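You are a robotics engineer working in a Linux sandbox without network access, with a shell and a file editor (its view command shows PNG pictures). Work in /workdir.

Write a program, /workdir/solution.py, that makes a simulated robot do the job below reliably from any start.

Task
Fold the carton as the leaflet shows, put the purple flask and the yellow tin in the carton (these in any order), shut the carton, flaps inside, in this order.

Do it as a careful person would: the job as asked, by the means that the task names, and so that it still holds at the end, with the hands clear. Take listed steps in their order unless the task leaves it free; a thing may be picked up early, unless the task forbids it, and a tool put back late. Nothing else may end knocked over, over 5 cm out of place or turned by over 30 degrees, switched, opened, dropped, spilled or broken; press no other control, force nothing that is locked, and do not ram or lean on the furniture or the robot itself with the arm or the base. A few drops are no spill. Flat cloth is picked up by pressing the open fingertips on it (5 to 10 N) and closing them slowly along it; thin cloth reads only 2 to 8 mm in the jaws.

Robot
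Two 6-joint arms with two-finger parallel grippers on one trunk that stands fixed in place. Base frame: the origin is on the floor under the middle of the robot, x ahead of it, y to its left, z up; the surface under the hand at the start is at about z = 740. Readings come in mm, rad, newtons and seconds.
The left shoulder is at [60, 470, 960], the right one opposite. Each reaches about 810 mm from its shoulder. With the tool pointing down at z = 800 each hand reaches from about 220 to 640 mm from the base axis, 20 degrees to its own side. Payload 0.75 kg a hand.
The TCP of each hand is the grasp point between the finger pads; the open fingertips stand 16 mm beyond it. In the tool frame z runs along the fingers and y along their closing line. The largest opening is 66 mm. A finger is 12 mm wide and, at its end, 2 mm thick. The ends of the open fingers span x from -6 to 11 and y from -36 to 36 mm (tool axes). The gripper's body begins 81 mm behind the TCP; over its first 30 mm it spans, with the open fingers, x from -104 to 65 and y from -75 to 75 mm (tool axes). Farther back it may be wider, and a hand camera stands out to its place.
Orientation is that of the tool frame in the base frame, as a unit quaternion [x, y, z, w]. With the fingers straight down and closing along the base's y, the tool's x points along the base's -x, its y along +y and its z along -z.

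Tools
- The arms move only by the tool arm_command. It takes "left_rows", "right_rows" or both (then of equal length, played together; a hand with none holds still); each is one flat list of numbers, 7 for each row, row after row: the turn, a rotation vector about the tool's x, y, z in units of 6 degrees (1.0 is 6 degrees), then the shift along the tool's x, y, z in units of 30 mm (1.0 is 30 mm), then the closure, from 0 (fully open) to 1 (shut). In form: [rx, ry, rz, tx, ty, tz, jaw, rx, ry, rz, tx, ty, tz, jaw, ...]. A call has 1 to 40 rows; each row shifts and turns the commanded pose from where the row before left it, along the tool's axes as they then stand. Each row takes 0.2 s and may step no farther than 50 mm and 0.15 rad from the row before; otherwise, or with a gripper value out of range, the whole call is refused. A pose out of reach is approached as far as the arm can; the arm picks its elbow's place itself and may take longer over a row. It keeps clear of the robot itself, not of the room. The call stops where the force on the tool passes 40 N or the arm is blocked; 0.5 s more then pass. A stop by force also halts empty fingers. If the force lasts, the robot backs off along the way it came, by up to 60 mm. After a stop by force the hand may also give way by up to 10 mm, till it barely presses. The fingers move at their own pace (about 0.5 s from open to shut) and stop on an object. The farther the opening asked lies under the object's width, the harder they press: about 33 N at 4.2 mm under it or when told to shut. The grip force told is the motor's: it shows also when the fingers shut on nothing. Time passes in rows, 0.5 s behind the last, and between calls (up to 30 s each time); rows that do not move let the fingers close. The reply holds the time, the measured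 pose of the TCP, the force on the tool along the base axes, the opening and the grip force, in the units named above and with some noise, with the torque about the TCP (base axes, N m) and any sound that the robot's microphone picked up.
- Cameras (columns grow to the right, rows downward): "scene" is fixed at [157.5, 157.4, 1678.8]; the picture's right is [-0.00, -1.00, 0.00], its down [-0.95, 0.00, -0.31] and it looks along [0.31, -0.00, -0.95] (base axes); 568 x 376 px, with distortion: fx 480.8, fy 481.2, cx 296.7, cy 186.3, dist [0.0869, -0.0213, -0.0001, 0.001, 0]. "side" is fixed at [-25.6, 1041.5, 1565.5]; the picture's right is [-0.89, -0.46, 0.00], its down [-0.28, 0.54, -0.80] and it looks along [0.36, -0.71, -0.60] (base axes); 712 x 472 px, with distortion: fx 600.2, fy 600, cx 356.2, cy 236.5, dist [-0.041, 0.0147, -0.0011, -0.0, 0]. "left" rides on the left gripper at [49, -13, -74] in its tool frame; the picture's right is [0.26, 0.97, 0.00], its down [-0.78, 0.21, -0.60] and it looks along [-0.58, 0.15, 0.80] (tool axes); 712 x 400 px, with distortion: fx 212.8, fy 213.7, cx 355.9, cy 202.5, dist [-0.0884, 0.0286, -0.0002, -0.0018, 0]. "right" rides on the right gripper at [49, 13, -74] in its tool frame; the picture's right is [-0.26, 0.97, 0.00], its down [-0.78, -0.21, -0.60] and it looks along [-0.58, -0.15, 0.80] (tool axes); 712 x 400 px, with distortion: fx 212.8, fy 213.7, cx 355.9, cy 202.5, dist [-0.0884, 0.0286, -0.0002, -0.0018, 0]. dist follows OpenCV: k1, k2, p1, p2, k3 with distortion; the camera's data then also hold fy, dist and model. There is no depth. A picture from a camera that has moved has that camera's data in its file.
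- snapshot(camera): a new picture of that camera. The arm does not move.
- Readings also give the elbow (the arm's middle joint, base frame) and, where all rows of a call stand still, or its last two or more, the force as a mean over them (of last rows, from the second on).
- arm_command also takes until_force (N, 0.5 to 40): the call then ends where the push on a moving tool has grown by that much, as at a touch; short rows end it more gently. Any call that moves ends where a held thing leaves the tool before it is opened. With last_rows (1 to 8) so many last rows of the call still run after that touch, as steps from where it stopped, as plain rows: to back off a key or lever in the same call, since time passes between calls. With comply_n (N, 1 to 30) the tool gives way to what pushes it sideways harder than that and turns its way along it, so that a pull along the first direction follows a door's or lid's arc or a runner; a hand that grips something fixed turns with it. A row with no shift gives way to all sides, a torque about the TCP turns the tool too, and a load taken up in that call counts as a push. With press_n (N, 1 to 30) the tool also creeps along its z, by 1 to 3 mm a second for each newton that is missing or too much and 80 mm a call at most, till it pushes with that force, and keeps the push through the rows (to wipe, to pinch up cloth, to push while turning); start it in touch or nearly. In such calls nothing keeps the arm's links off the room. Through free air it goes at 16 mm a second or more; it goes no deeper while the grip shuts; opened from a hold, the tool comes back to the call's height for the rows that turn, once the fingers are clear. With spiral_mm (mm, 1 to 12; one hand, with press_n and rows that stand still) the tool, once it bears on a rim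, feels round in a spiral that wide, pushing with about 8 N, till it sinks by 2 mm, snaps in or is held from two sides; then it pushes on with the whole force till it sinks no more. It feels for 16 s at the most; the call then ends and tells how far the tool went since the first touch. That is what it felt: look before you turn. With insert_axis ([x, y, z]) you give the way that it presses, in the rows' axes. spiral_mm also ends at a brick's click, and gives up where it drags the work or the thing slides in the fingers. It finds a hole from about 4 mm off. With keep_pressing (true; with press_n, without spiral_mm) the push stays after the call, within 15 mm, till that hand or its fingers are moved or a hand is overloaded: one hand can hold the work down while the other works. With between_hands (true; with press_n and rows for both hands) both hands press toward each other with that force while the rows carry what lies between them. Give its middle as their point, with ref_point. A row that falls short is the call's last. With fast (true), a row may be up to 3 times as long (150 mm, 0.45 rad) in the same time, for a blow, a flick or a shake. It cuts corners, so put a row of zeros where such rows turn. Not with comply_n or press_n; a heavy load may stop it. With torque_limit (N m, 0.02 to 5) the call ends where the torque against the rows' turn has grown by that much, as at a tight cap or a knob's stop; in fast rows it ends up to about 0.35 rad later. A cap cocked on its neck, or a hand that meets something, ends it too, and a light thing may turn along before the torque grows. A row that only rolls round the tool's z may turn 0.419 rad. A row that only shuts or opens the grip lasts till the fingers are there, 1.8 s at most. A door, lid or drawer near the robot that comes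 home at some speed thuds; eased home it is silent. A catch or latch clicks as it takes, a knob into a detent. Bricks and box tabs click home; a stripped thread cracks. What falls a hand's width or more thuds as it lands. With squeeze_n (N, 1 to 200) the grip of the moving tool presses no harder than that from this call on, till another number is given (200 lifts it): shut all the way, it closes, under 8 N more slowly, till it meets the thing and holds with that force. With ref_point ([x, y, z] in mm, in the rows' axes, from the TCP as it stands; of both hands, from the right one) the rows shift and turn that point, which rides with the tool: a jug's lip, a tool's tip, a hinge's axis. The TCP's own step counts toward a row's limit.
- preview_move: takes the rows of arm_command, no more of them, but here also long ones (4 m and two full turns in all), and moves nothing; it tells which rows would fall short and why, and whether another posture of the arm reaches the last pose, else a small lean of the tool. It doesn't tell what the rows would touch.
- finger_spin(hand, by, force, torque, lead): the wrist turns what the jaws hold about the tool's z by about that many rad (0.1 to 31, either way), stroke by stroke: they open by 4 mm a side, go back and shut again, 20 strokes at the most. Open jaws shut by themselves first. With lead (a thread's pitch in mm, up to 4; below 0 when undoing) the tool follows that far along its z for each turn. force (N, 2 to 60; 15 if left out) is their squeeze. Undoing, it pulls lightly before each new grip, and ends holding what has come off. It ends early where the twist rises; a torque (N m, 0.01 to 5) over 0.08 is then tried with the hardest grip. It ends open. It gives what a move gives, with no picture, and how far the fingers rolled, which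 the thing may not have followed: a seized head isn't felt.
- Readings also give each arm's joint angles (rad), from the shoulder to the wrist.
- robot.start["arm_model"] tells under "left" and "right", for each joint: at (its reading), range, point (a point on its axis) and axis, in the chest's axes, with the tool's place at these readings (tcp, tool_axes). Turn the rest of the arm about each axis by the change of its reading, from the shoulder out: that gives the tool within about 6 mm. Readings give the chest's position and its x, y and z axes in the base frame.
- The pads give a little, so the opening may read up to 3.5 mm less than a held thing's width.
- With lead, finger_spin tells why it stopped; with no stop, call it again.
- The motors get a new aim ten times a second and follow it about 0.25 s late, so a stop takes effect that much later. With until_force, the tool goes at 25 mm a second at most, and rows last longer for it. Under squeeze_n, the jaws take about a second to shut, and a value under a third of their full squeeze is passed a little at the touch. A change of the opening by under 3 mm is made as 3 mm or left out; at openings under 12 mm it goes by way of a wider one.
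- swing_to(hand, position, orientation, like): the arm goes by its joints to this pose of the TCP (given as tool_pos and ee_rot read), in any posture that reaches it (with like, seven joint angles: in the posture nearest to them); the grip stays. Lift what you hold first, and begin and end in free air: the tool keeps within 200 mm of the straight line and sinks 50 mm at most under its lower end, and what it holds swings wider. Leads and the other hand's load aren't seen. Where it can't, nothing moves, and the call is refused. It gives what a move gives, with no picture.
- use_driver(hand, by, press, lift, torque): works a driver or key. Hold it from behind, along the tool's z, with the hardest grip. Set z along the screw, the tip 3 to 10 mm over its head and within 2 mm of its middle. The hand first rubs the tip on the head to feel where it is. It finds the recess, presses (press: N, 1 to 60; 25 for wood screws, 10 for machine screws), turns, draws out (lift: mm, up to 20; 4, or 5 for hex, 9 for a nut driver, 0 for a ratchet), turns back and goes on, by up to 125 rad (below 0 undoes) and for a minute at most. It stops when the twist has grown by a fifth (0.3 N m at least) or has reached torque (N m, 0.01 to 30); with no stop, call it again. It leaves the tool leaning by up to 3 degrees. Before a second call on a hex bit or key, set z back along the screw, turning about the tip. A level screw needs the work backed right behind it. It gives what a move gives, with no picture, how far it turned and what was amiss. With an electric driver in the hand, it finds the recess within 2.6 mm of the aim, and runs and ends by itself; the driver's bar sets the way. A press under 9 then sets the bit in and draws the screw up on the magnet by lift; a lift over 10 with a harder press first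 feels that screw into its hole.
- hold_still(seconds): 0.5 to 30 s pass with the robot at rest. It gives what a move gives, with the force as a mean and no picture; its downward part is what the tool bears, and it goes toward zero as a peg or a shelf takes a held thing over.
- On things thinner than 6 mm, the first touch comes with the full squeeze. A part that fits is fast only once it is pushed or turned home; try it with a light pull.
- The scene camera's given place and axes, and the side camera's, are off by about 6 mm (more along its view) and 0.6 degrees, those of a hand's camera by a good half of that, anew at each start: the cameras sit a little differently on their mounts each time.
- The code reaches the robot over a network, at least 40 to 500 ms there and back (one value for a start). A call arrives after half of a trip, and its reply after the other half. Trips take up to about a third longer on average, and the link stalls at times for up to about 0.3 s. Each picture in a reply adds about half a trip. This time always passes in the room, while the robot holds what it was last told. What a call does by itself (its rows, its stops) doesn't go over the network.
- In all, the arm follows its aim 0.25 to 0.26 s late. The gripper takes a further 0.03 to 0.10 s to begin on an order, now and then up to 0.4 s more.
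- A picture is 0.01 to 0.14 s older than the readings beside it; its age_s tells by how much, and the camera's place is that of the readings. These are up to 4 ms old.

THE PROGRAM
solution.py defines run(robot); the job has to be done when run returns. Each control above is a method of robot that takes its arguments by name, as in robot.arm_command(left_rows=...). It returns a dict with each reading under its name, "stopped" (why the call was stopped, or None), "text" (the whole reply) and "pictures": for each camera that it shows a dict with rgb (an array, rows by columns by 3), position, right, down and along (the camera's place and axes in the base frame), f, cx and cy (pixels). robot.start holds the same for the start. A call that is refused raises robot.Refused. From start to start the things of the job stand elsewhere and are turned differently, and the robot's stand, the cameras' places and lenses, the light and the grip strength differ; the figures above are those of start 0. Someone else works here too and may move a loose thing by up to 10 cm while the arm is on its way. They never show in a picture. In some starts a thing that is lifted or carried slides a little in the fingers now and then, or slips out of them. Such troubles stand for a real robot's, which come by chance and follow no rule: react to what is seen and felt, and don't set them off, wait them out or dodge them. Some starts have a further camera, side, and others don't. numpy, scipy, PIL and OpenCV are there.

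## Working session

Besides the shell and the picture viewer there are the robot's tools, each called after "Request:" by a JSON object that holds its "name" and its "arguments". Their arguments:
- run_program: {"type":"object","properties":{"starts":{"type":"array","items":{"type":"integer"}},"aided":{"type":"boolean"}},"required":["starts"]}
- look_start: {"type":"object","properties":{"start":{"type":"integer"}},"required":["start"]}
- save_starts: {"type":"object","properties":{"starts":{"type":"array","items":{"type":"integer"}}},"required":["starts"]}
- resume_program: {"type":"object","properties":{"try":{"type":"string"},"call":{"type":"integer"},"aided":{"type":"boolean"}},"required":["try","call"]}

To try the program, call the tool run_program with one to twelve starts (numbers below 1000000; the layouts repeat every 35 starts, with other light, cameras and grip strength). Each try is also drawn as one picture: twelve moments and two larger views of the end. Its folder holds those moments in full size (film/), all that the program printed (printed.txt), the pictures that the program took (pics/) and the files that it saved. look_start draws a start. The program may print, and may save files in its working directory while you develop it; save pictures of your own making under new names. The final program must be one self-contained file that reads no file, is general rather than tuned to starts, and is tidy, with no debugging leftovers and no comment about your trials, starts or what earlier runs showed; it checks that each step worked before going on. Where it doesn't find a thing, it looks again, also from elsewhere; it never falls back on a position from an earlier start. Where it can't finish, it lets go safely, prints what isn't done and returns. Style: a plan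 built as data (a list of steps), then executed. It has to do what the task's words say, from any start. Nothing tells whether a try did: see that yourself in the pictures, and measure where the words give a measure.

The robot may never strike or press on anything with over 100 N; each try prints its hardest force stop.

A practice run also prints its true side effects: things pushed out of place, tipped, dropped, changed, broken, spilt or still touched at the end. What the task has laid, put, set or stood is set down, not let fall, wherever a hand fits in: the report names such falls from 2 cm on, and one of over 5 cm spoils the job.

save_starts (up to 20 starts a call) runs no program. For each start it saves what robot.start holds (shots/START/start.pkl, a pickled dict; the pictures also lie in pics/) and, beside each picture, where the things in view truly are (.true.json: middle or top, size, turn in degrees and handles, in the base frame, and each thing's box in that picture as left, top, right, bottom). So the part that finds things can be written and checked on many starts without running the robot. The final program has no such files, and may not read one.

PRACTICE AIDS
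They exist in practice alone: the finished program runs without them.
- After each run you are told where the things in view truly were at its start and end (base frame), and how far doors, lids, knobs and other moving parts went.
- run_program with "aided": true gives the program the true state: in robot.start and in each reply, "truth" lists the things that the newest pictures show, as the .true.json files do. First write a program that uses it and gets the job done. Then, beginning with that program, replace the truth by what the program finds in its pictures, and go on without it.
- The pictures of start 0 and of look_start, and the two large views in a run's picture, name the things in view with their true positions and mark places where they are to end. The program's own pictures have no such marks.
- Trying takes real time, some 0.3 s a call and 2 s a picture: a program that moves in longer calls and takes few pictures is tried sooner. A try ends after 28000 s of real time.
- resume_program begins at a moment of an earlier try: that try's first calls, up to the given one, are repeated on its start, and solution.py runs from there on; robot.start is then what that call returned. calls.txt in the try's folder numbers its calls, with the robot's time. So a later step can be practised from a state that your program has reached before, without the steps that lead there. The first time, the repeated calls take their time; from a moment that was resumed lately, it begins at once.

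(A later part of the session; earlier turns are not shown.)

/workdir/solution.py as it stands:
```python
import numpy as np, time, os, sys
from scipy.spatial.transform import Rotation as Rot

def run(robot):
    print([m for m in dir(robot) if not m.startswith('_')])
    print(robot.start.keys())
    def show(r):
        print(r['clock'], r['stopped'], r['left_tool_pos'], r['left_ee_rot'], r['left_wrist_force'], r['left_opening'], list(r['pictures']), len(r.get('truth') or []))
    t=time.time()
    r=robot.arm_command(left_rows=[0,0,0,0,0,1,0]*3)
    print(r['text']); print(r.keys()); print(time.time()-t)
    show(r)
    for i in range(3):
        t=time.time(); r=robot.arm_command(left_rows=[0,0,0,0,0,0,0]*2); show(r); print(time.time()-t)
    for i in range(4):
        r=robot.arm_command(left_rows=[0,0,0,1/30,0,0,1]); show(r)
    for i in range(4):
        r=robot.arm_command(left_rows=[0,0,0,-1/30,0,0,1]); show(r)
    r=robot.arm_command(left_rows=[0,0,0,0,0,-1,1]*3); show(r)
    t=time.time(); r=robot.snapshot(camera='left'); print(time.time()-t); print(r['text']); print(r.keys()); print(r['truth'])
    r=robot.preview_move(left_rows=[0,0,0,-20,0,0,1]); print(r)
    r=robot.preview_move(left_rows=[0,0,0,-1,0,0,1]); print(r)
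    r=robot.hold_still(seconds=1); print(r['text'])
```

View /workdir/runs/002_start0/film.png

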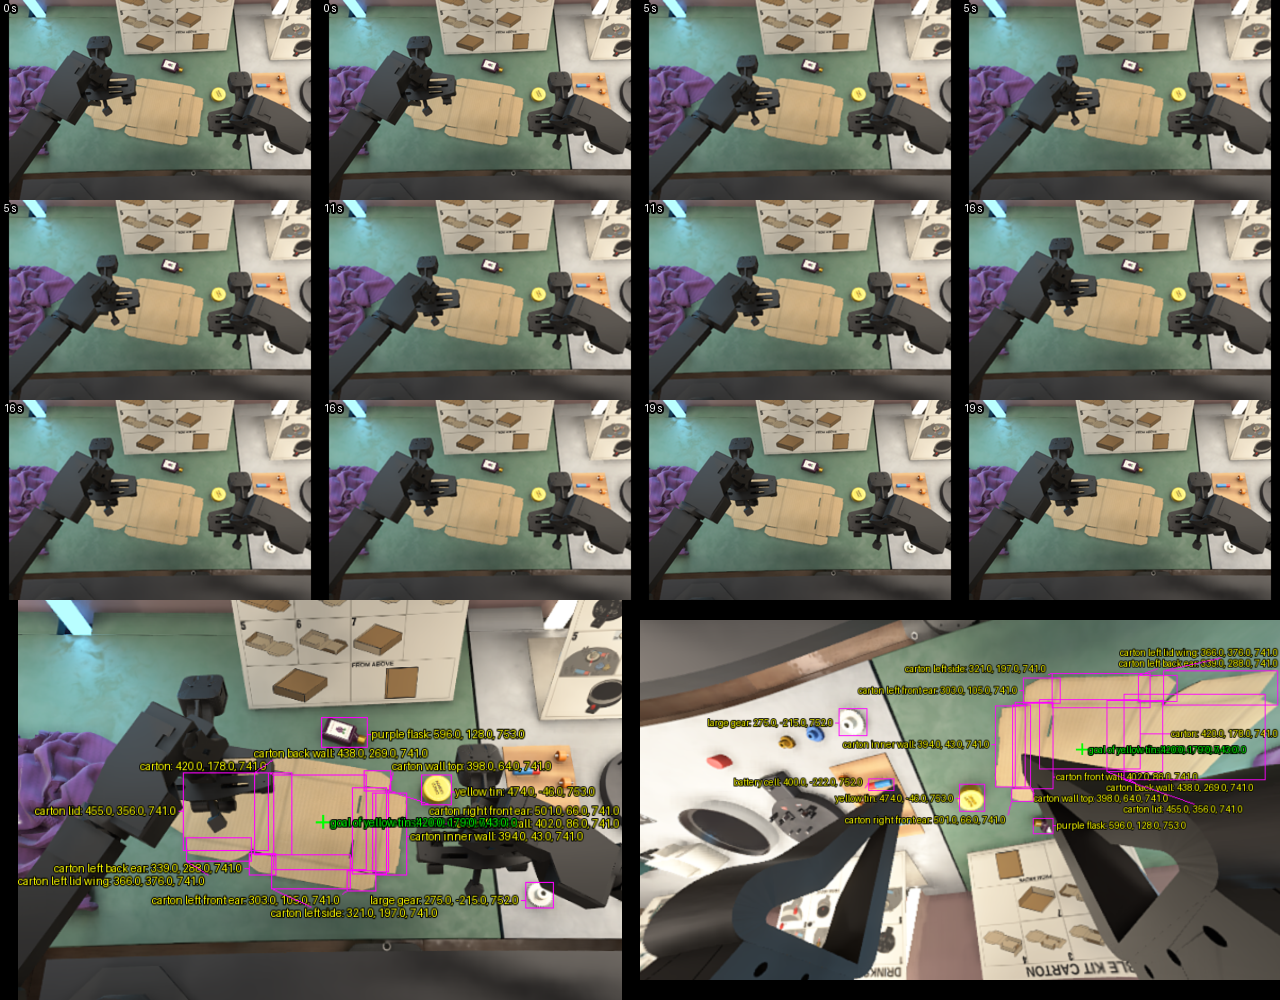

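View /workdir/runs/002_start0/pics/016_left.png

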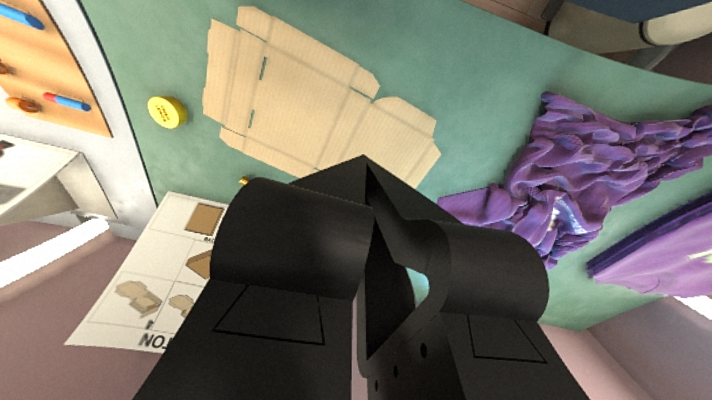

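```bash
cd /workdir; mkdir -p dev; cat > dev/kin.py <<'EOF'
import math
import numpy as np
import cv2
from scipy.spatial.transform import Rotation as Rot

def unit(v):
    v = np.asarray(v, float)
    return v / np.linalg.norm(v)

def turn(axis, angle):
    return cv2.Rodrigues(unit(axis) * angle)[0]

def rotvec(R):
    return Rot.from_matrix(R).as_rotvec()

JOINTS = [0, 1, 3, 4, 5, 6]

class Chain:
    def __init__(self, model, chest):
        self.at = np.array(model['at'])[JOINTS]
        self.range = np.array(model['range'])[JOINTS]
        self.point = np.array(model['point'])[JOINTS] + chest
        self.axis = np.array([unit(model['axis'][j]) for j in JOINTS])
        self.tcp = np.array(model['tcp']) + chest
        u, _, vt = np.linalg.svd(np.array(model['tool_axes']).T)
        self.R0 = u @ vt

    def forward(self, q, full=False):
        R, t = np.eye(3), np.zeros(3)
        points, axes = [], []
        for j in range(6):
            points.append(R @ self.point[j] + t)
            axes.append(R @ self.axis[j])
            T = cv2.Rodrigues(self.axis[j] * (q[j] - self.at[j]))[0]
            t = t + R @ (self.point[j] - T @ self.point[j])
            R = R @ T
        p, R = R @ self.tcp + t, R @ self.R0
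        if not full:
            return p, R
        points, axes = np.array(points), np.array(axes)
        return p, R, np.vstack([np.cross(axes, p - points).T, axes.T]), points

    def inverse(self, p, R, q):
        q = np.array(q, float)
        w = np.array([1, 1, 1, 200, 200, 200.])
        for _ in range(60):
            p1, R1, J, _ = self.forward(q, True)
            e = np.r_[p - p1, cv2.Rodrigues(R @ R1.T)[0].ravel()] * w
            if np.linalg.norm(e) < 0.02:
                break
            J = J * w[:, None]
            dq = np.linalg.solve(J.T @ J + 20 * np.eye(6), J.T @ e)
            q = np.clip(q + dq / max(1, np.abs(dq).max() / 0.3), *self.range.T)
        return q, np.linalg.norm(e)
EOF
cat > dev/base0.py <<'EOF'
import pickle
LOG = []
def pointing(azim, tilt, roll=0.0):
    """tool z leans by tilt (deg) from straight down toward azimuth; tool -x is on top/ahead; then roll about z"""
    R = np.diag([-1., 1, -1])
    return turn([0,0,1], np.radians(azim)) @ turn([0,1,0], -np.radians(tilt)) @ R @ turn([0,0,1], np.radians(roll))

class Bot:
    def __init__(self, robot, cmd=None):
        self.robot = robot
        self.r = robot.start
        self.cmd = {h: self.pose(h) for h in ('left', 'right')}
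        self.jaw = {h: 0.0 for h in self.cmd}
        self.n = 0
    def pose(self, h):
        return np.array(self.r[h + '_tool_pos']), Rot.from_quat(self.r[h + '_ee_rot']).as_matrix()
    def q(self, h):
        return np.array(self.r[h + '_joint angles'])[JOINTS]
    def rows(self, h, poses):
        p, R = self.cmd[h]; out = []
        for p1, R1, jaw in poses:
            out += list(np.degrees(rotvec(R.T @ R1)) / 6) + list(R.T @ (p1 - p) / 30) + [jaw]
            p, R = p1, R1
        self.cmd[h] = (p, R); self.jaw[h] = jaw
        return [float(x) for x in out]
    def play(self, paths, **kw):
        n = max(len(v) for v in paths.values())
        paths = {h: v + [v[-1]] * (n - len(v)) for h, v in paths.items()}
        for i in range(0, n, 40):
            args = {h + '_rows': self.rows(h, v[i:i + 40]) for h, v in paths.items()}
            self.r = self.robot.arm_command(**args, **kw); self.n += 1
            LOG.append(dict(kind='move', n=self.n, cmd=dict(self.cmd), paths={h: v[i:i+40] for h, v in paths.items()}, kw=kw, r={k: v for k, v in self.r.items() if k != 'pictures'}))
            if self.r['stopped']:
                print('STOPPED', self.r['stopped']); break
        return self.r
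    def line(self, h, p1, R1=None, jaw=None, step=30, astep=0.12, start=None):
        p, R = start or self.cmd[h]
        p1 = np.array(p1, float); R1 = R if R1 is None else R1
        jaw = self.jaw[h] if jaw is None else jaw
        w = rotvec(R.T @ R1)
        n = int(max(1, np.ceil(np.linalg.norm(p1 - p) / step), np.ceil(np.linalg.norm(w) / astep)))
        return [(p + (p1 - p) * k / n, R @ Rot.from_rotvec(w * k / n).as_matrix(), jaw) for k in range(1, n + 1)]
    def go(self, h, p, R=None, jaw=None, step=30, **kw):
        self.play({h: self.line(h, p, R, jaw, step)}, **kw)
        self.show(h)
    def show(self, h):
        p, R = self.pose(h)
        print(self.n, h, 't', self.r['clock'], 'cmd', self.cmd[h][0].round(1), 'err', (p - self.cmd[h][0]).round(1), np.degrees(rotvec(R @ self.cmd[h][1].T)).round(1), 'F', self.r[h + '_wrist_force'], 'q', self.q(h).round(2))
    def snap(self, cam):
        r = self.robot.snapshot(camera=cam); self.n += 1
        pic = r['pictures'][cam]
        LOG.append(dict(kind='pic', n=self.n, cam=cam, pic=pic, truth=r.get('truth'), r={k: v for k, v in self.r.items() if k != 'pictures'}))
        self.truth = r.get('truth')
        return pic
def save():
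    pickle.dump(LOG, open('log.pkl', 'wb'))
EOF
cat > dev/e1.py <<'EOF'
def run(robot):
    import os
    print(os.getcwd(), os.path.exists('/workdir/dev'))
    b = Bot(robot)
    try:
        b.play({'left': b.line('left', [300, 380, 1000], pointing(0, 0)), 'right': b.line('right', [300, -300, 1000], pointing(0, 0))})
        b.snap('scene'); b.snap('side')
        b.go('left', [560, 170, 960], pointing(-15, 40)); b.snap('left')
        b.go('left', [640, 130, 900], pointing(-15, 30)); b.snap('left')
        b.go('left', [470, 180, 860], pointing(-11, -15), 0); b.snap('left')
        b.go('left', [450, 100, 800], pointing(-11, -15), 0); b.snap('left')
        b.go('left', [480, 330, 810], pointing(-11, -20), 0); b.snap('left')
        # hands look at each other
        b.go('left', [380, 150, 950], pointing(-90, 0), 0)
        b.go('right', [380, -60, 930], pointing(90, 50), 0); b.snap('right'); b.snap('side')
        b.go('left', [380, 130, 950], pointing(0, 0), 0); b.snap('right'); b.snap('side')
        b.go('left', [380, 130, 950], pointing(0, 0), 1); b.snap('right')
        b.go('left', [380, 150, 950], pointing(-90, 0), 1); b.snap('right')
    finally:
        save()
EOF
cat dev/kin.py dev/base0.py dev/e1.py > solution.py
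python3 -c "
import sys;sys.path.insert(0,'dev')
from kin import *
import pickle
for s in range(0,20,3):
    d=pickle.load(open(f'shots/{s}/start.pkl','rb'))
    d0=pickle.load(open(f'shots/0/start.pkl','rb'))
    for h in ['left','right']:
        c=Chain(d0['arm_model'][h],np.array(d0['chest position']))
        p,R=c.forward(np.array(d[h+'_joint angles'])[JOINTS])
        print(s,h,d['chest position'],d[h+'_tool_pos'],(p-d[h+'_tool_pos']).round(1),np.degrees(rotvec(R.T@Rot.from_quat(d[h+'_ee_rot']).as_matrix())).round(2))
"
```

```text
0 left [-0.0, -0.2, 959.9] [357.3, 296.0, 1067.4] [-0.1  0.1 -0.1] [-0.05 -0.13  0.04]
0 right [-0.0, -0.2, 959.9] [288.6, -22.7, 1016.0] [-0.2 -0.3 -0.5] [-0.05 -0.12 -0.03]
3 left [0.1, 0.1, 960.0] [350.2, 52.9, 999.0] [-0.4 -0.2 -0.4] [ 0.08 -0.1  -0.02]
3 right [0.1, 0.1, 960.0] [440.0, -284.1, 1016.9] [-0.3  0.1 -0.6] [ 0.03 -0.14  0.08]
6 left [-0.1, 0.0, 960.0] [340.3, 97.0, 1040.1] [ 0.5 -0.3  0.2] [-0.03 -0.05  0.03]
6 right [-0.1, 0.0, 960.0] [376.9, -180.3, 1007.7] [ 0.2 -0.4  0.1] [ 0.06  0.04 -0.04]
9 left [0.1, -0.0, 960.1] [321.6, 720.2, 984.4] [-0.2  0.   0.1] [ 0.05 -0.01  0.02]
9 right [0.1, -0.0, 960.1] [313.6, -164.3, 1051.6] [ 0.2 -0.3  0.2] [ 0.04  0.04 -0.04]
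12 left [-0.1, -0.1, 959.9] [323.7, 144.1, 1052.9] [ 0.4 -0.3 -0.4] [ 0.09  0.06 -0.07]
12 right [-0.1, -0.1, 959.9] [316.6, -724.9, 970.3] [ 0.  -0.1 -0.4] [ 0.06 -0.02 -0.04]
15 left [0.0, 0.1, 959.9] [343.6, 84.9, 968.2] [-0.2  0.1 -0.4] [ 0.14 -0.08 -0.08]
15 right [0.0, 0.1, 959.9] [428.3, -286.0, 1021.5] [ 0.2 -0.6  0.1] [ 0.04 -0.04  0.06]
18 left [0.1, -0.1, 960.0] [276.5, 87.7, 1055.1] [ 0.2 -0.7  0.2] [-0.01  0.07  0.05]
18 right [0.1, -0.1, 960.0] [321.1, -148.7, 1032.5] [ 0.  -0.6  0.2] [-0.06 -0.08  0.07]
```

Request:
{"name": "run_program", "arguments": {"starts": [0], "aided": true}}

```text
start 0: the program ran to its end; ended at 37 s after 24 calls; force stops 0; side effects: none; picture: runs/003_start0/film.png
truly, at the start (base frame, mm): carton middle [420.0, 178.0, 741.0], turned -11.0 degrees; purple flask middle [596.0, 128.0, 753.0], turned 160.0 degrees; carton inside top [420.0, 179.0, 743.0], turned -11.0 degrees; yellow tin middle [474.0, -46.0, 753.0], turned 18.0 degrees; carton inner wall middle [394.0, 43.0, 741.0], turned to 0.0 degrees (shut 90.0, open 0.0); carton left front ear middle [303.0, 105.0, 741.0], turned to 0.0 degrees (shut 90.0, open 0.0); carton wall top middle [398.0, 64.0, 741.0], turned to 0.0 degrees (shut 90.0, open 0.0); carton front wall middle [402.0, 86.0, 741.0], turned to -0.0 degrees (shut 90.0, open 0.0); carton left back ear middle [339.0, 288.0, 741.0], turned to 0.0 degrees (shut 90.0, open 0.0); large gear middle [275.0, -215.0, 752.0], turned 90.0 degrees; carton left lid wing middle [366.0, 376.0, 741.0], turned to 0.0 degrees (shut 90.0, open 0.0); carton back wall middle [438.0, 269.0, 741.0], turned to -0.0 degrees (shut 90.0, open 0.0); carton left side middle [321.0, 197.0, 741.0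], turned to 0.0 degrees (shut 90.0, open 0.0); carton lid middle [455.0, 356.0, 741.0], turned to 0.0 degrees (shut 90.0, open 0.0); battery cell middle [400.0, -222.0, 752.0], turned -90.0 degrees; carton right front ear middle [501.0, 66.0, 741.0], turned to 0.0 degrees (shut 90.0, open 0.0)
truly, at the end (base frame, mm): carton middle [420.0, 178.0, 741.0], turned -11.0 degrees; purple flask middle [596.0, 128.0, 753.0], turned 160.0 degrees; carton inside top [420.0, 179.0, 743.0], turned -11.0 degrees; yellow tin middle [474.0, -46.0, 753.0], turned 18.0 degrees; carton front wall middle [402.0, 86.0, 741.0], turned to -0.0 degrees (shut 90.0, open 0.0); carton left side middle [321.0, 197.0, 741.0], turned to 0.0 degrees (shut 90.0, open 0.0); carton left front ear middle [303.0, 105.0, 741.0], turned to 0.0 degrees (shut 90.0, open 0.0); carton wall top middle [398.0, 64.0, 741.0], turned to 0.0 degrees (shut 90.0, open 0.0); carton inner wall middle [394.0, 43.0, 741.0], turned to 0.0 degrees (shut 90.0, open 0.0); carton back wall middle [438.0, 269.0, 741.0], turned to -0.0 degrees (shut 90.0, open 0.0); battery cell middle [400.0, -222.0, 752.0], turned -90.0 degrees; carton right side middle [519.0, 158.0, 741.0], turned to 0.0 degrees (shut 90.0, open 0.0); carton left back ear middle [339.0, 288.0, 741.0], turned to 0.0 degrees (shut 90.0, open 0.0); carton right front ear middle [501.0, 66.0, 741.0], turned to 0.0 degrees (shut 90.0, open 0.0); large gear middle [275.0, -215.0, 752.0], turned 90.0 degrees; carton right back ear middle [536.0, 249.0, 741.0], turned to 0.0 degrees (shut 90.0, open 0.0)
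truly, parts that move: carton inner wall turns from 90 (shut) to 0 (open) degrees: 0 at the start, 0 to 0 on the way, 0 at the end; carton left front ear turns from 90 (shut) to 0 (open) degrees: 0 at the start, 0 to 0 on the way, 0 at the end; carton wall top turns from 90 (shut) to 0 (open) degrees: 0 at the start, 0 to 0 on the way, 0 at the end; carton front wall turns from 90 (shut) to 0 (open) degrees: -0 at the start, -0 to -0 on the way, -0 at the end; carton left back ear turns from 90 (shut) to 0 (open) degrees: 0 at the start, 0 to 0 on the way, 0 at the end; carton left lid wing turns from 90 (shut) to 0 (open) degrees: 0 at the start, 0 to 0 on the way, 0 at the end; carton back wall turns from 90 (shut) to 0 (open) degrees: -0 at the start, -0 to -0 on the way, -0 at the end; carton left side turns from 90 (shut) to 0 (open) degrees: 0 at the start, 0 to 0 on the way, 0 at the end
/workdir/runs/003_start0 True
4 left t 7.1 cmd [560. 170. 960.] err [-2.4  2.5  0. ] [0.4 0.5 0.4] F [-10.2, 8.1, -0.1] q [ 0.62  0.42  1.48 -0.4   0.63  0.61]
6 left t 9.5 cmd [640. 130. 900.] err [-0.8 -1.7 -0.7] [0.1 0.1 0.1] F [-21.7, 14.7, -1.9] q [ 0.58  0.94  0.68 -0.18  1.03  0.38]
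8 left t 12.3 cmd [470. 180. 860.] err [  0.2  -0.3 -15.3] [ 0.8  1.1 -0.3] F [16.4, -11.6, -3.7] q [0.58 0.85 0.98 0.1  1.58 0.37]
10 left t 14.4 cmd [450. 100. 800.] err [1.3 1.4 2.1] [ 0.2  0.1 -0.1] F [-18.5, 16.3, 1.6] q [0.71 1.04 0.74 0.13 1.59 0.5 ]
12 left t 17.4 cmd [480. 330. 810.] err [ -3.2  -2.7 -13.1] [-0.   1.5  0.1] F [14.6, -3.9, -6.9] q [0.31 0.78 1.31 0.05 1.42 0.1 ]
14 left t 21.2 cmd [380. 150. 950.] err [ -0.8   2.3 -15.3] [1.9 1.6 0.5] F [-0.2, 0.2, -5.5] q [ 0.78  0.39  1.45 -0.    1.34 -0.78]
15 right t 25.1 cmd [380. -60. 930.] err [-3.1 -1.7  5. ] [ 0.4 -0.2 -0.1] F [-10.9, -7.6, 1.1] q [ 0.68  0.33  1.81  1.14  0.72 -1.7 ]
18 left t 29.8 cmd [380. 130. 950.] err [-0.7  1.3  1.7] [ 0.1 -0.  -0.2] F [-9.4, 11.5, -3.3] q [0.82 0.4  1.37 0.   1.37 0.81]
21 left t 32.4 cmd [380. 130. 950.] err [0.  0.7 1.5] [ 0.2  0.  -0.2] F [-7.7, 8.6, -2.5] q [0.82 0.41 1.37 0.   1.37 0.81]
23 left t 36.6 cmd [380. 150. 950.] err [ -0.2  -1.6 -11.1] [1.1 1.  0.2] F [5.6, -6.4, -3.6] q [ 0.79  0.39  1.44  0.    1.34 -0.78]
```

```bash
cd /workdir; ls runs/003_start0 runs/003_start0/pics | tr '\n' ' '; cat > dev/sheet.py <<'EOF'
import sys,cv2,numpy as np,glob,os
def sheet(files,out,cols=2,w=712,h=None):
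    ims=[]
    for f in files:
        im=cv2.imread(f) if isinstance(f,str) else f
        s=w/im.shape[1]; im=cv2.resize(im,None,fx=s,fy=s,interpolation=cv2.INTER_AREA if s<1 else cv2.INTER_CUBIC)
        if isinstance(f,str): cv2.putText(im,os.path.basename(f)[:-4],(5,20),0,0.6,(0,0,255),2)
        ims.append(im)
    rows=[]
    for i in range(0,len(ims),cols):
        r=ims[i:i+cols]; H=max(x.shape[0] for x in r)
        row=np.zeros((H,w*cols,3),np.uint8)
        for k,x in enumerate(r): row[:x.shape[0],k*w:k*w+x.shape[1]]=x[:,:w]
        rows.append(row)
    cv2.imwrite(out,np.vstack(rows))
if __name__=='__main__':
    run=glob.glob(f'/workdir/runs/{int(sys.argv[1]):03d}_*')[0]
    pat=sys.argv[2] if len(sys.argv)>2 else '*'
    cols=int(sys.argv[3]) if len(sys.argv)>3 else 2
    w=int(sys.argv[4]) if len(sys.argv)>4 else 712
    lo=int(sys.argv[5]) if len(sys.argv)>5 else 1
    hi=int(sys.argv[6]) if len(sys.argv)>6 else 9999
    fs=[f for f in sorted(glob.glob(f'{run}/pics/*_{pat}.png')) if lo<=int(os.path.basename(f).split('_')[0])<=hi]
    print([os.path.basename(f) for f in fs])
    sheet(fs,'/workdir/tmp/s.png',cols,w)
EOF
python3 dev/sheet.py 3 '*' 2 712
```

```text
runs/003_start0: calls.txt film film.png log.pkl pics printed.txt solution.py  runs/003_start0/pics: 000_left.json 000_left.png 000_right.json 000_right.png 000_scene.json 000_scene.png 000_side.json 000_side.png 002_scene.json 002_scene.png 003_side.json 003_side.png 005_left.json 005_left.png 008_left.json 008_left.png 010_left.json 010_left.png 012_left.json 012_left.png 015_left.json 015_left.png 019_right.json 019_right.png 020_side.json 020_side.png 023_right.json 023_right.png 024_side.json 024_side.png 026_right.json 026_right.png 029_right.json 029_right.png ['002_scene.png', '003_side.png',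 '005_left.png', '008_left.png', '010_left.png', '012_left.png', '015_left.png', '019_right.png', '020_side.png', '023_right.png', '024_side.png', '026_right.png', '029_right.png']
```

View /workdir/tmp/s.png

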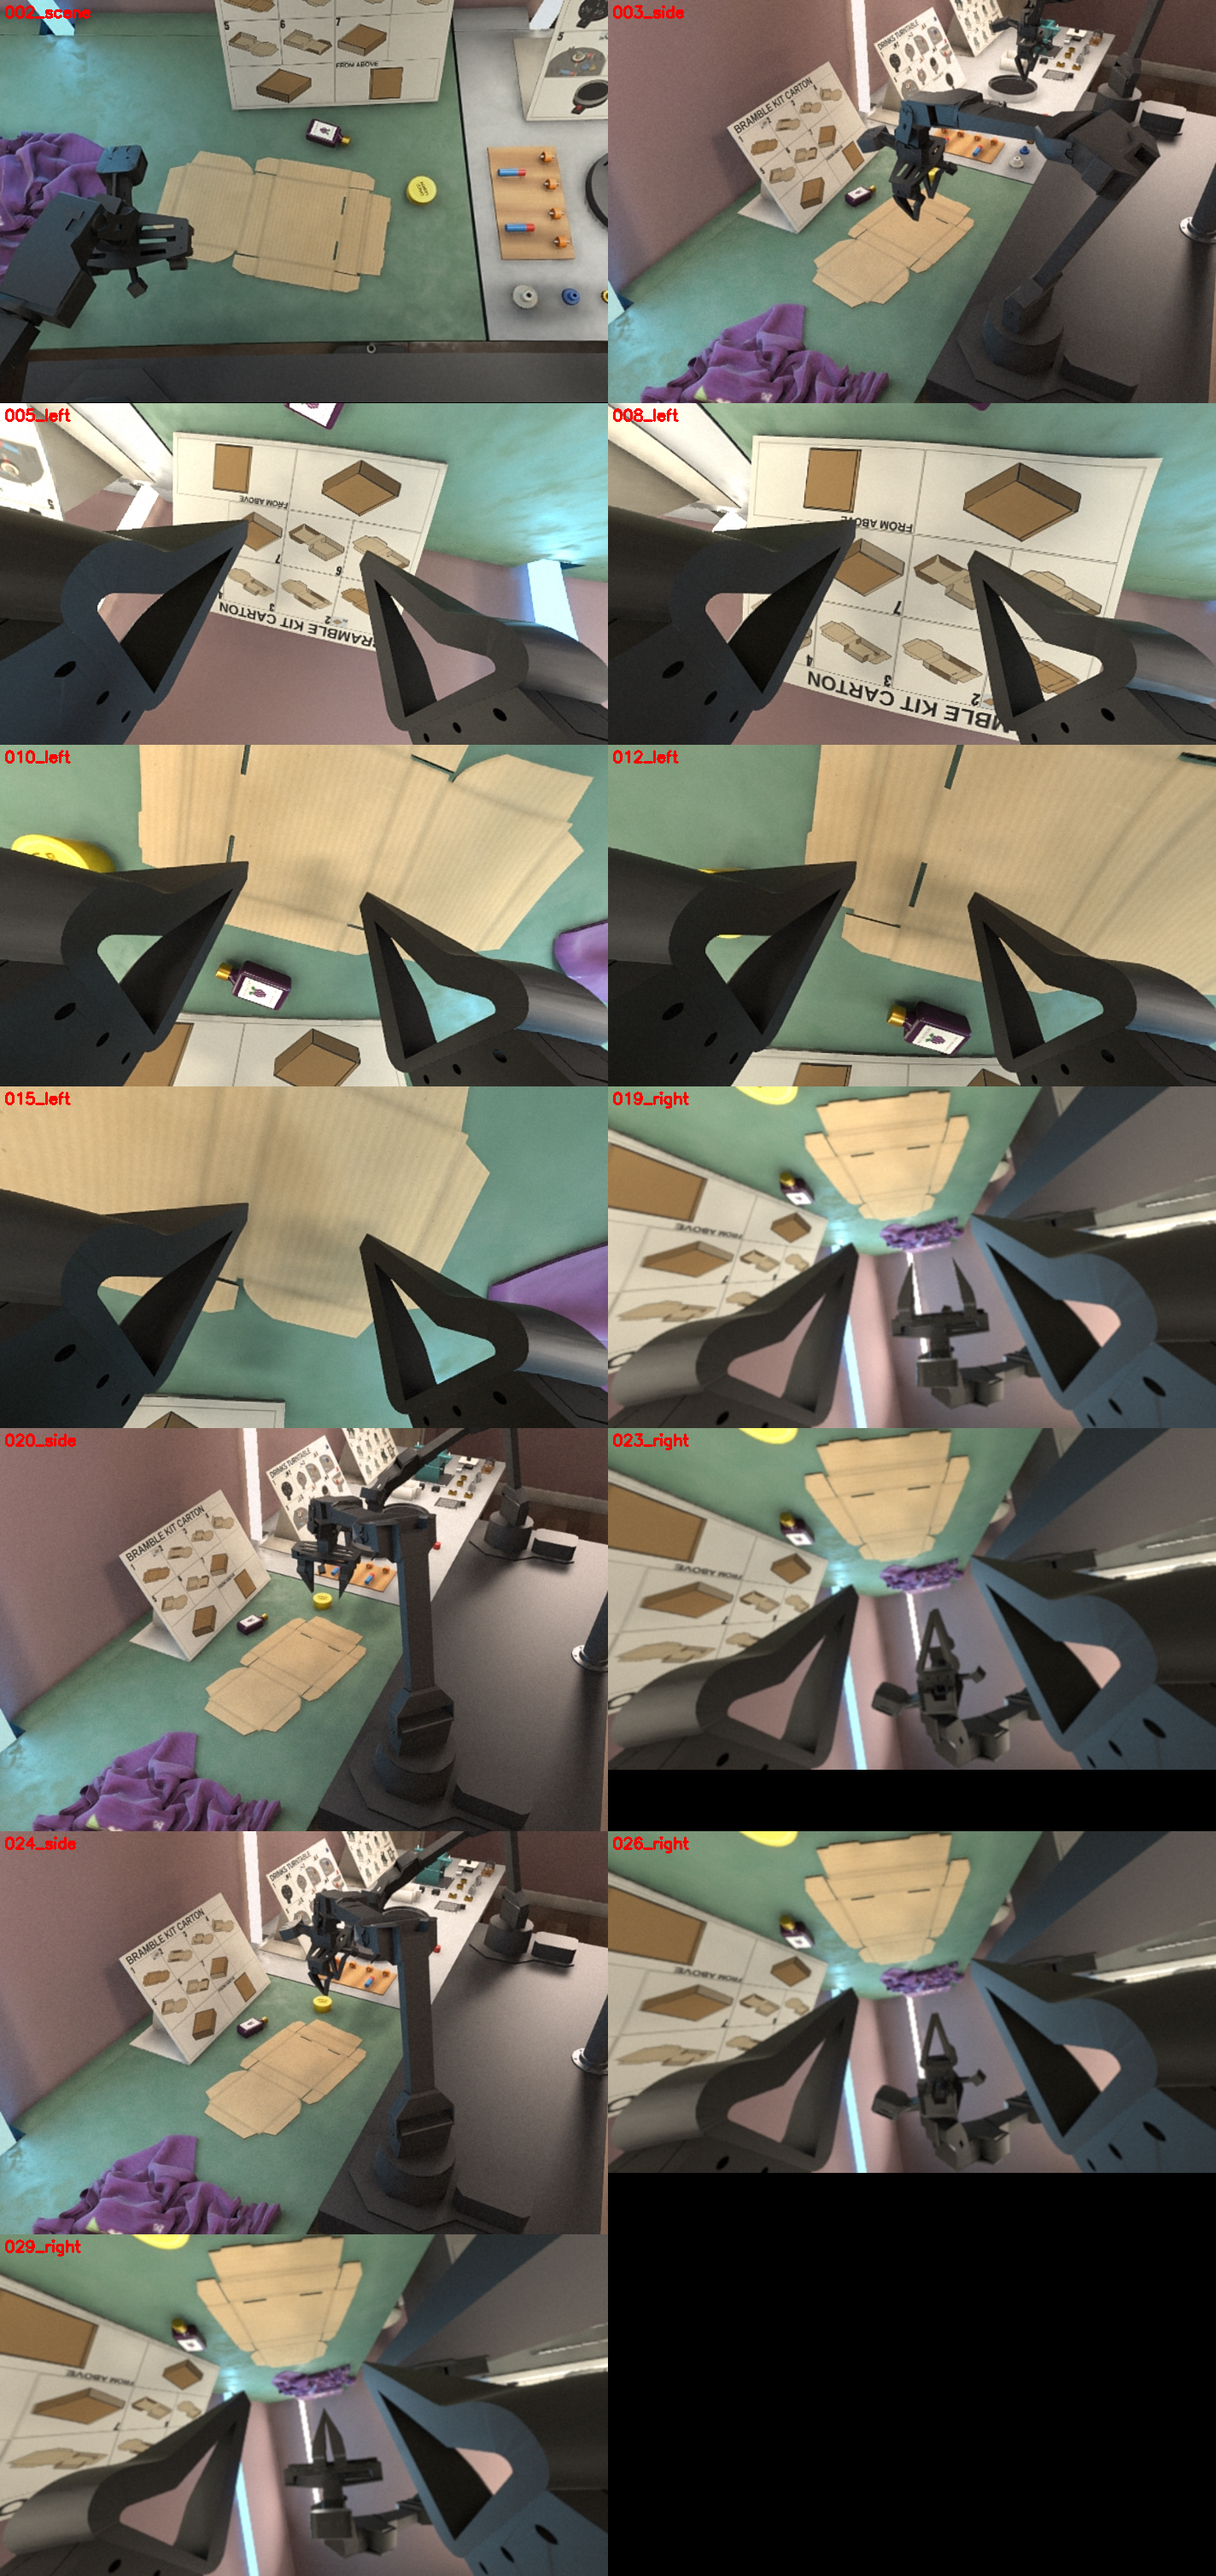

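```bash
cd /workdir; cat > dev/cam.py <<'EOF'
class Camera:
    """A pinhole camera with radial distortion; R's rows are right, down, along."""
    def __init__(self, pic):
        self.rgb = np.asarray(pic['rgb'])
        self.p = np.array(pic['position'], float)
        u, _, vt = np.linalg.svd(np.array([pic['right'], pic['down'], pic['along']], float))
        self.R = u @ vt
        self.K = np.array([[pic['f'], 0, pic['cx']], [0, pic.get('fy', pic['f']), pic['cy']], [0, 0, 1.]])
        self.dist = np.array(pic.get('dist', np.zeros(5)), float)

    def project(self, P):
        c = (np.asarray(P, float) - self.p) @ self.R.T
        z = np.maximum(c[..., 2], 1e-3)
        x, y = np.clip(c[..., 0] / z, -4, 4), np.clip(c[..., 1] / z, -4, 4)
        k1, k2, p1, p2, k3 = self.dist
        r2 = x * x + y * y
        s = np.minimum(r2, 4.5)
        g = 1 + s * (k1 + s * (k2 + s * k3))
        u = x * g + 2 * p1 * x * y + p2 * (r2 + 2 * x * x)
        v = y * g + p1 * (r2 + 2 * y * y) + 2 * p2 * x * y
        return np.stack([u * self.K[0, 0] + self.K[0, 2], v * self.K[1, 1] + self.K[1, 2]], -1)

    def rays(self, uv):
        n = cv2.undistortPointsIter(np.asarray(uv, float).reshape(-1, 1, 2), self.K, self.dist, None, None,
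                                    (cv2.TERM_CRITERIA_COUNT, 30, 0)).reshape(-1, 2)
        return np.c_[n, np.ones(len(n))] @ self.R

    def on_level(self, uv, z):
        d = self.rays(uv)
        return self.p + d * ((z - self.p[2]) / d[:, 2:])
EOF
cat > dev/off.py <<'EOF'
import sys,pickle,glob,json
for f in ['kin','cam']: exec(open(f'/workdir/dev/{f}.py').read())
from sheet import sheet
np.set_printoptions(suppress=True,precision=2,linewidth=200)
def load(n): return pickle.load(open(glob.glob(f'/workdir/runs/{n:03d}_*')[0]+'/log.pkl','rb'))
def rect(cam,o,ex,ey,xr,yr,s):
    X,Y=np.meshgrid(np.arange(xr[0],xr[1],1/s),np.arange(yr[0],yr[1],1/s))
    P=np.array(o)+X[...,None]*np.array(ex)+Y[...,None]*np.array(ey)
    uv=cam.project(P).astype(np.float32)
    return cv2.remap(cam.rgb[...,::-1].copy(),uv[...,0],uv[...,1],cv2.INTER_CUBIC)
def grid(im,xr,yr,s,d=20,col=(255,0,0)):
    o=im.copy()
    for x in range(int(np.ceil(xr[0]/d))*d,xr[1],d):
        u=int((x-xr[0])*s); cv2.line(o,(u,0),(u,im.shape[0]),col,1); cv2.putText(im,str(x),(u+1,10),0,0.35,(0,0,255),1)
    for y in range(int(np.ceil(yr[0]/d))*d,yr[1],d):
        v=int((y-yr[0])*s); cv2.line(o,(0,v),(im.shape[1],v),col,1); cv2.putText(im,str(y),(1,v-1),0,0.35,(0,0,255),1)
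    return cv2.addWeighted(im,0.8,o,0.2,0)
EOF
cd dev; python3 -c "
from off import *
L=[e for e in load(3) if e['kind']=='pic']
ims=[]
for e in L:
    if e['cam']=='right':
        c=Camera(e['pic']); p=np.array(e['r']['left_tool_pos']);R=Rot.from_quat(e['r']['left_ee_rot']).as_matrix()
        ex=R[:,0] if abs(R[0,0])>0.7 else R[:,1]
        im=rect(c,p,ex,R[:,2],(-140,140),(-220,40),2.5); im=(255*(im/255.)**0.6).astype(np.uint8)
        ims.append(grid(im,(-140,140),(-220,40),2.5))
sheet(ims,'../tmp/s.png',2,700)
"

```

```text
(no output)
```

View /workdir/tmp/s.png

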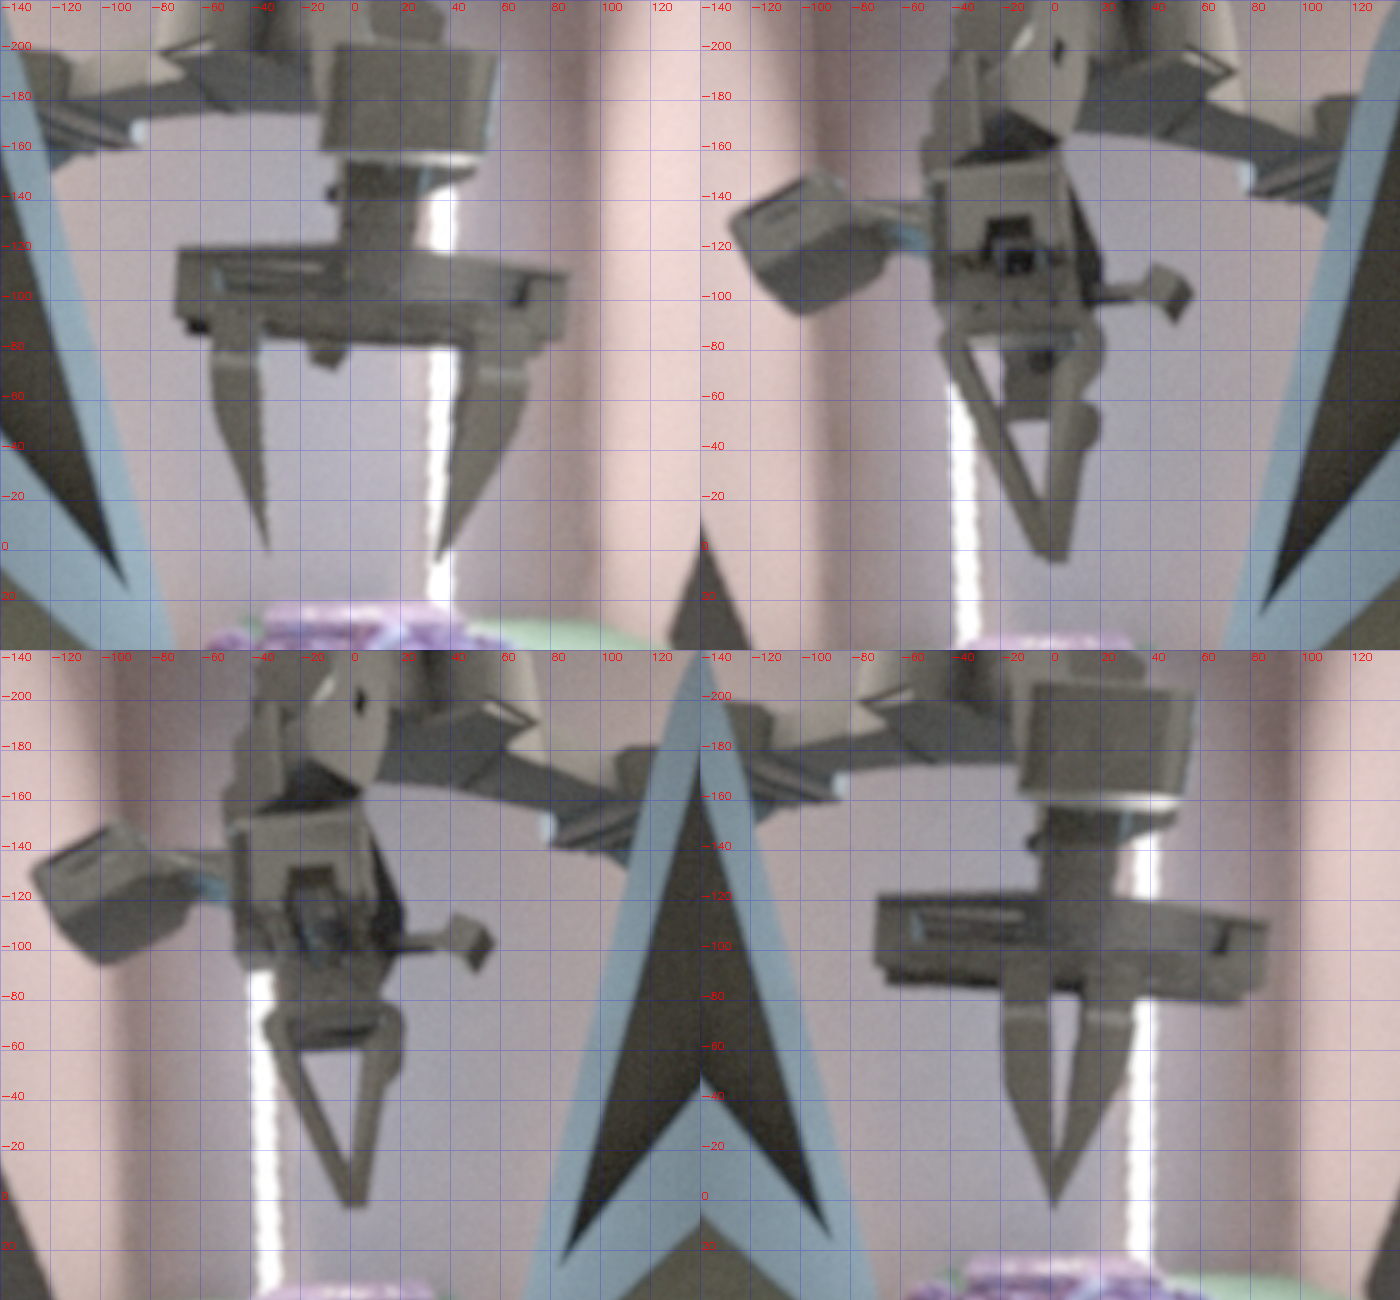

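```bash
cd /workdir/dev; python3 -c "
from off import *
xr,yr,s=(-180,300),(-135,135),3.3
ims=[]
for st,cn in [(7,'side'),(4,'side'),(10,'side'),(3,'scene'),(5,'scene'),(14,'scene'),(12,'scene'),(9,'scene'),(7,'scene'),(2,'side'),(1,'side')]:
    d=pickle.load(open(f'../shots/{st}/start.pkl','rb'));t=[t for t in json.load(open(f'../shots/{st}/pics/000_{cn}.true.json'))['things'] if t['name']=='carton'][0]
    y=np.radians(t['yaw']);ex=np.array([np.cos(y),np.sin(y),0]);ey=np.array([-np.sin(y),np.cos(y),0])
    ims.append(rect(Camera(d['pictures'][cn]),np.r_[t['centre'][:2],743],ey,ex,xr,yr,s))
def feat(im):
    im=im.astype(np.float32);return cv2.GaussianBlur(np.clip((im[...,2]-im[...,1])/(im.sum(2)+30)*10,-.3,.3),(0,0),3)
ref=ims[0];out=[];Ws=[]
for im in ims:
    W=np.eye(3,dtype=np.float32)
    try: cc,W=cv2.findTransformECC(feat(ref),feat(im),W,cv2.MOTION_HOMOGRAPHY,(3,100,1e-5))
    except Exception as e: print('fail');continue
    print(cc,W[:2].ravel())
    out.append(cv2.warpPerspective(im,W,im.shape[1::-1],flags=cv2.INTER_CUBIC|cv2.WARP_INVERSE_MAP))
m=np.median(out,0).astype(np.uint8)
cv2.imwrite('../tmp/s.png',grid(m,xr,yr,s,10))
"

```

```text
1.0000004581206803 [ 1. -0.  0. -0.  1.  0.]
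0.9767633316462963 [ 0.99  0.01 35.18 -0.02  0.99 37.34]
0.9215700075960199 [  1.     0.01  -0.62  -0.01   1.   -18.36]
0.9194930884430161 [  1.01  -0.     8.57   0.01   1.01 -25.9 ]
0.8591828230550415 [ 1.   -0.    8.94 -0.01  1.    1.86]
0.7926994123610189 [  1.    -0.01 -32.78   0.01   0.98 -14.28]
0.8383867003705964 [  0.99  -0.   -27.48  -0.     0.98  -0.36]
0.9635788793417317 [  0.99   0.01  -0.1   -0.     0.99 -48.44]
0.9298203762115193 [  1.     0.01   5.69   0.     1.   -29.76]
0.8344879893778507 [  1.01   0.02 -27.13  -0.01   1.    17.68]
0.8709060875618143 [  1.     0.   -11.41  -0.01   1.     4.3 ]
```

View /workdir/tmp/s.png

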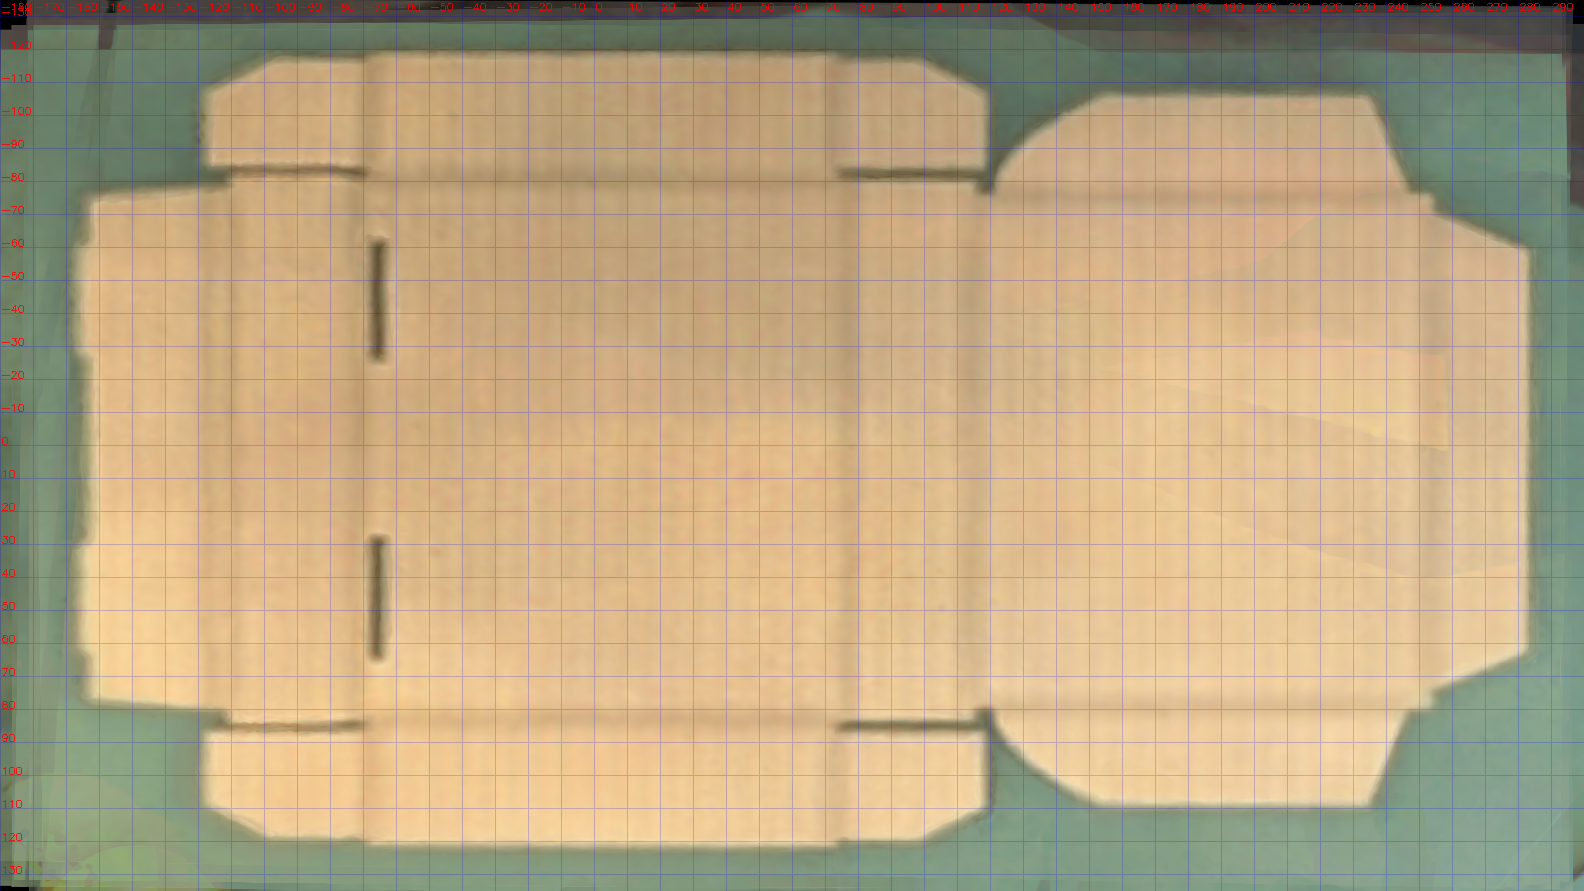

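```bash
cd /workdir/dev; python3 -c "
from off import *
# platform edge: for each picture find rays of the dark edge along x-z plane
rows=[]
for st in range(20):
    d=pickle.load(open(f'../shots/{st}/start.pkl','rb'))
    for cn in ['scene','side']:
        c=Camera(d['pictures'][cn])
        im=rect(c,[0,0,800],[0,1,0],[1,0,0],(-150,150),(60,300),1).astype(float)
        g=np.median(im[...,1],axis=1); dg=g[4:]-g[:-4]
        k=np.argmax(dg[:180]); x=60+k+2
        rows.append((c.p[0],c.p[2],x,dg[k]))
rows=np.array(rows);rows=rows[rows[:,3]>30]
sl=(rows[:,0]-rows[:,2])/(rows[:,1]-800)
for s,x in sorted(zip(sl,rows[:,2])): print(round(s,2),x,end='; ')
ims=[]
for st in [1,2,8,9,11,13,16,3,6]:
    d=pickle.load(open(f'../shots/{st}/start.pkl','rb'))
    im=rect(Camera(d['pictures']['scene']),[0,0,741],[0,-1,0],[-1,0,0],(-450,450),(-780,-100),0.55)
    ims.append(grid(im,(-450,450),(-780,-100),0.55,100))
sheet(ims,'../tmp/s.png',3,495)
"

```

```text
-0.62 210.0; -0.49 217.0; -0.28 192.0; -0.24 192.0; -0.24 196.0; -0.2 207.0; -0.2 183.0; -0.18 187.0; -0.17 176.0; -0.17 228.0; -0.12 200.0; -0.12 177.0; -0.11 179.0; -0.09 181.0; -0.09 231.0; -0.03 205.0; -0.02 202.0; -0.01 187.0; 0.02 70.0; 0.02 206.0; 0.02 203.0; 0.03 199.0; 0.05 114.0; 0.06 166.0; 0.06 170.0; 0.16 83.0; 0.19 183.0; 0.21 207.0; 0.24 217.0; 0.38 180.0; 
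```

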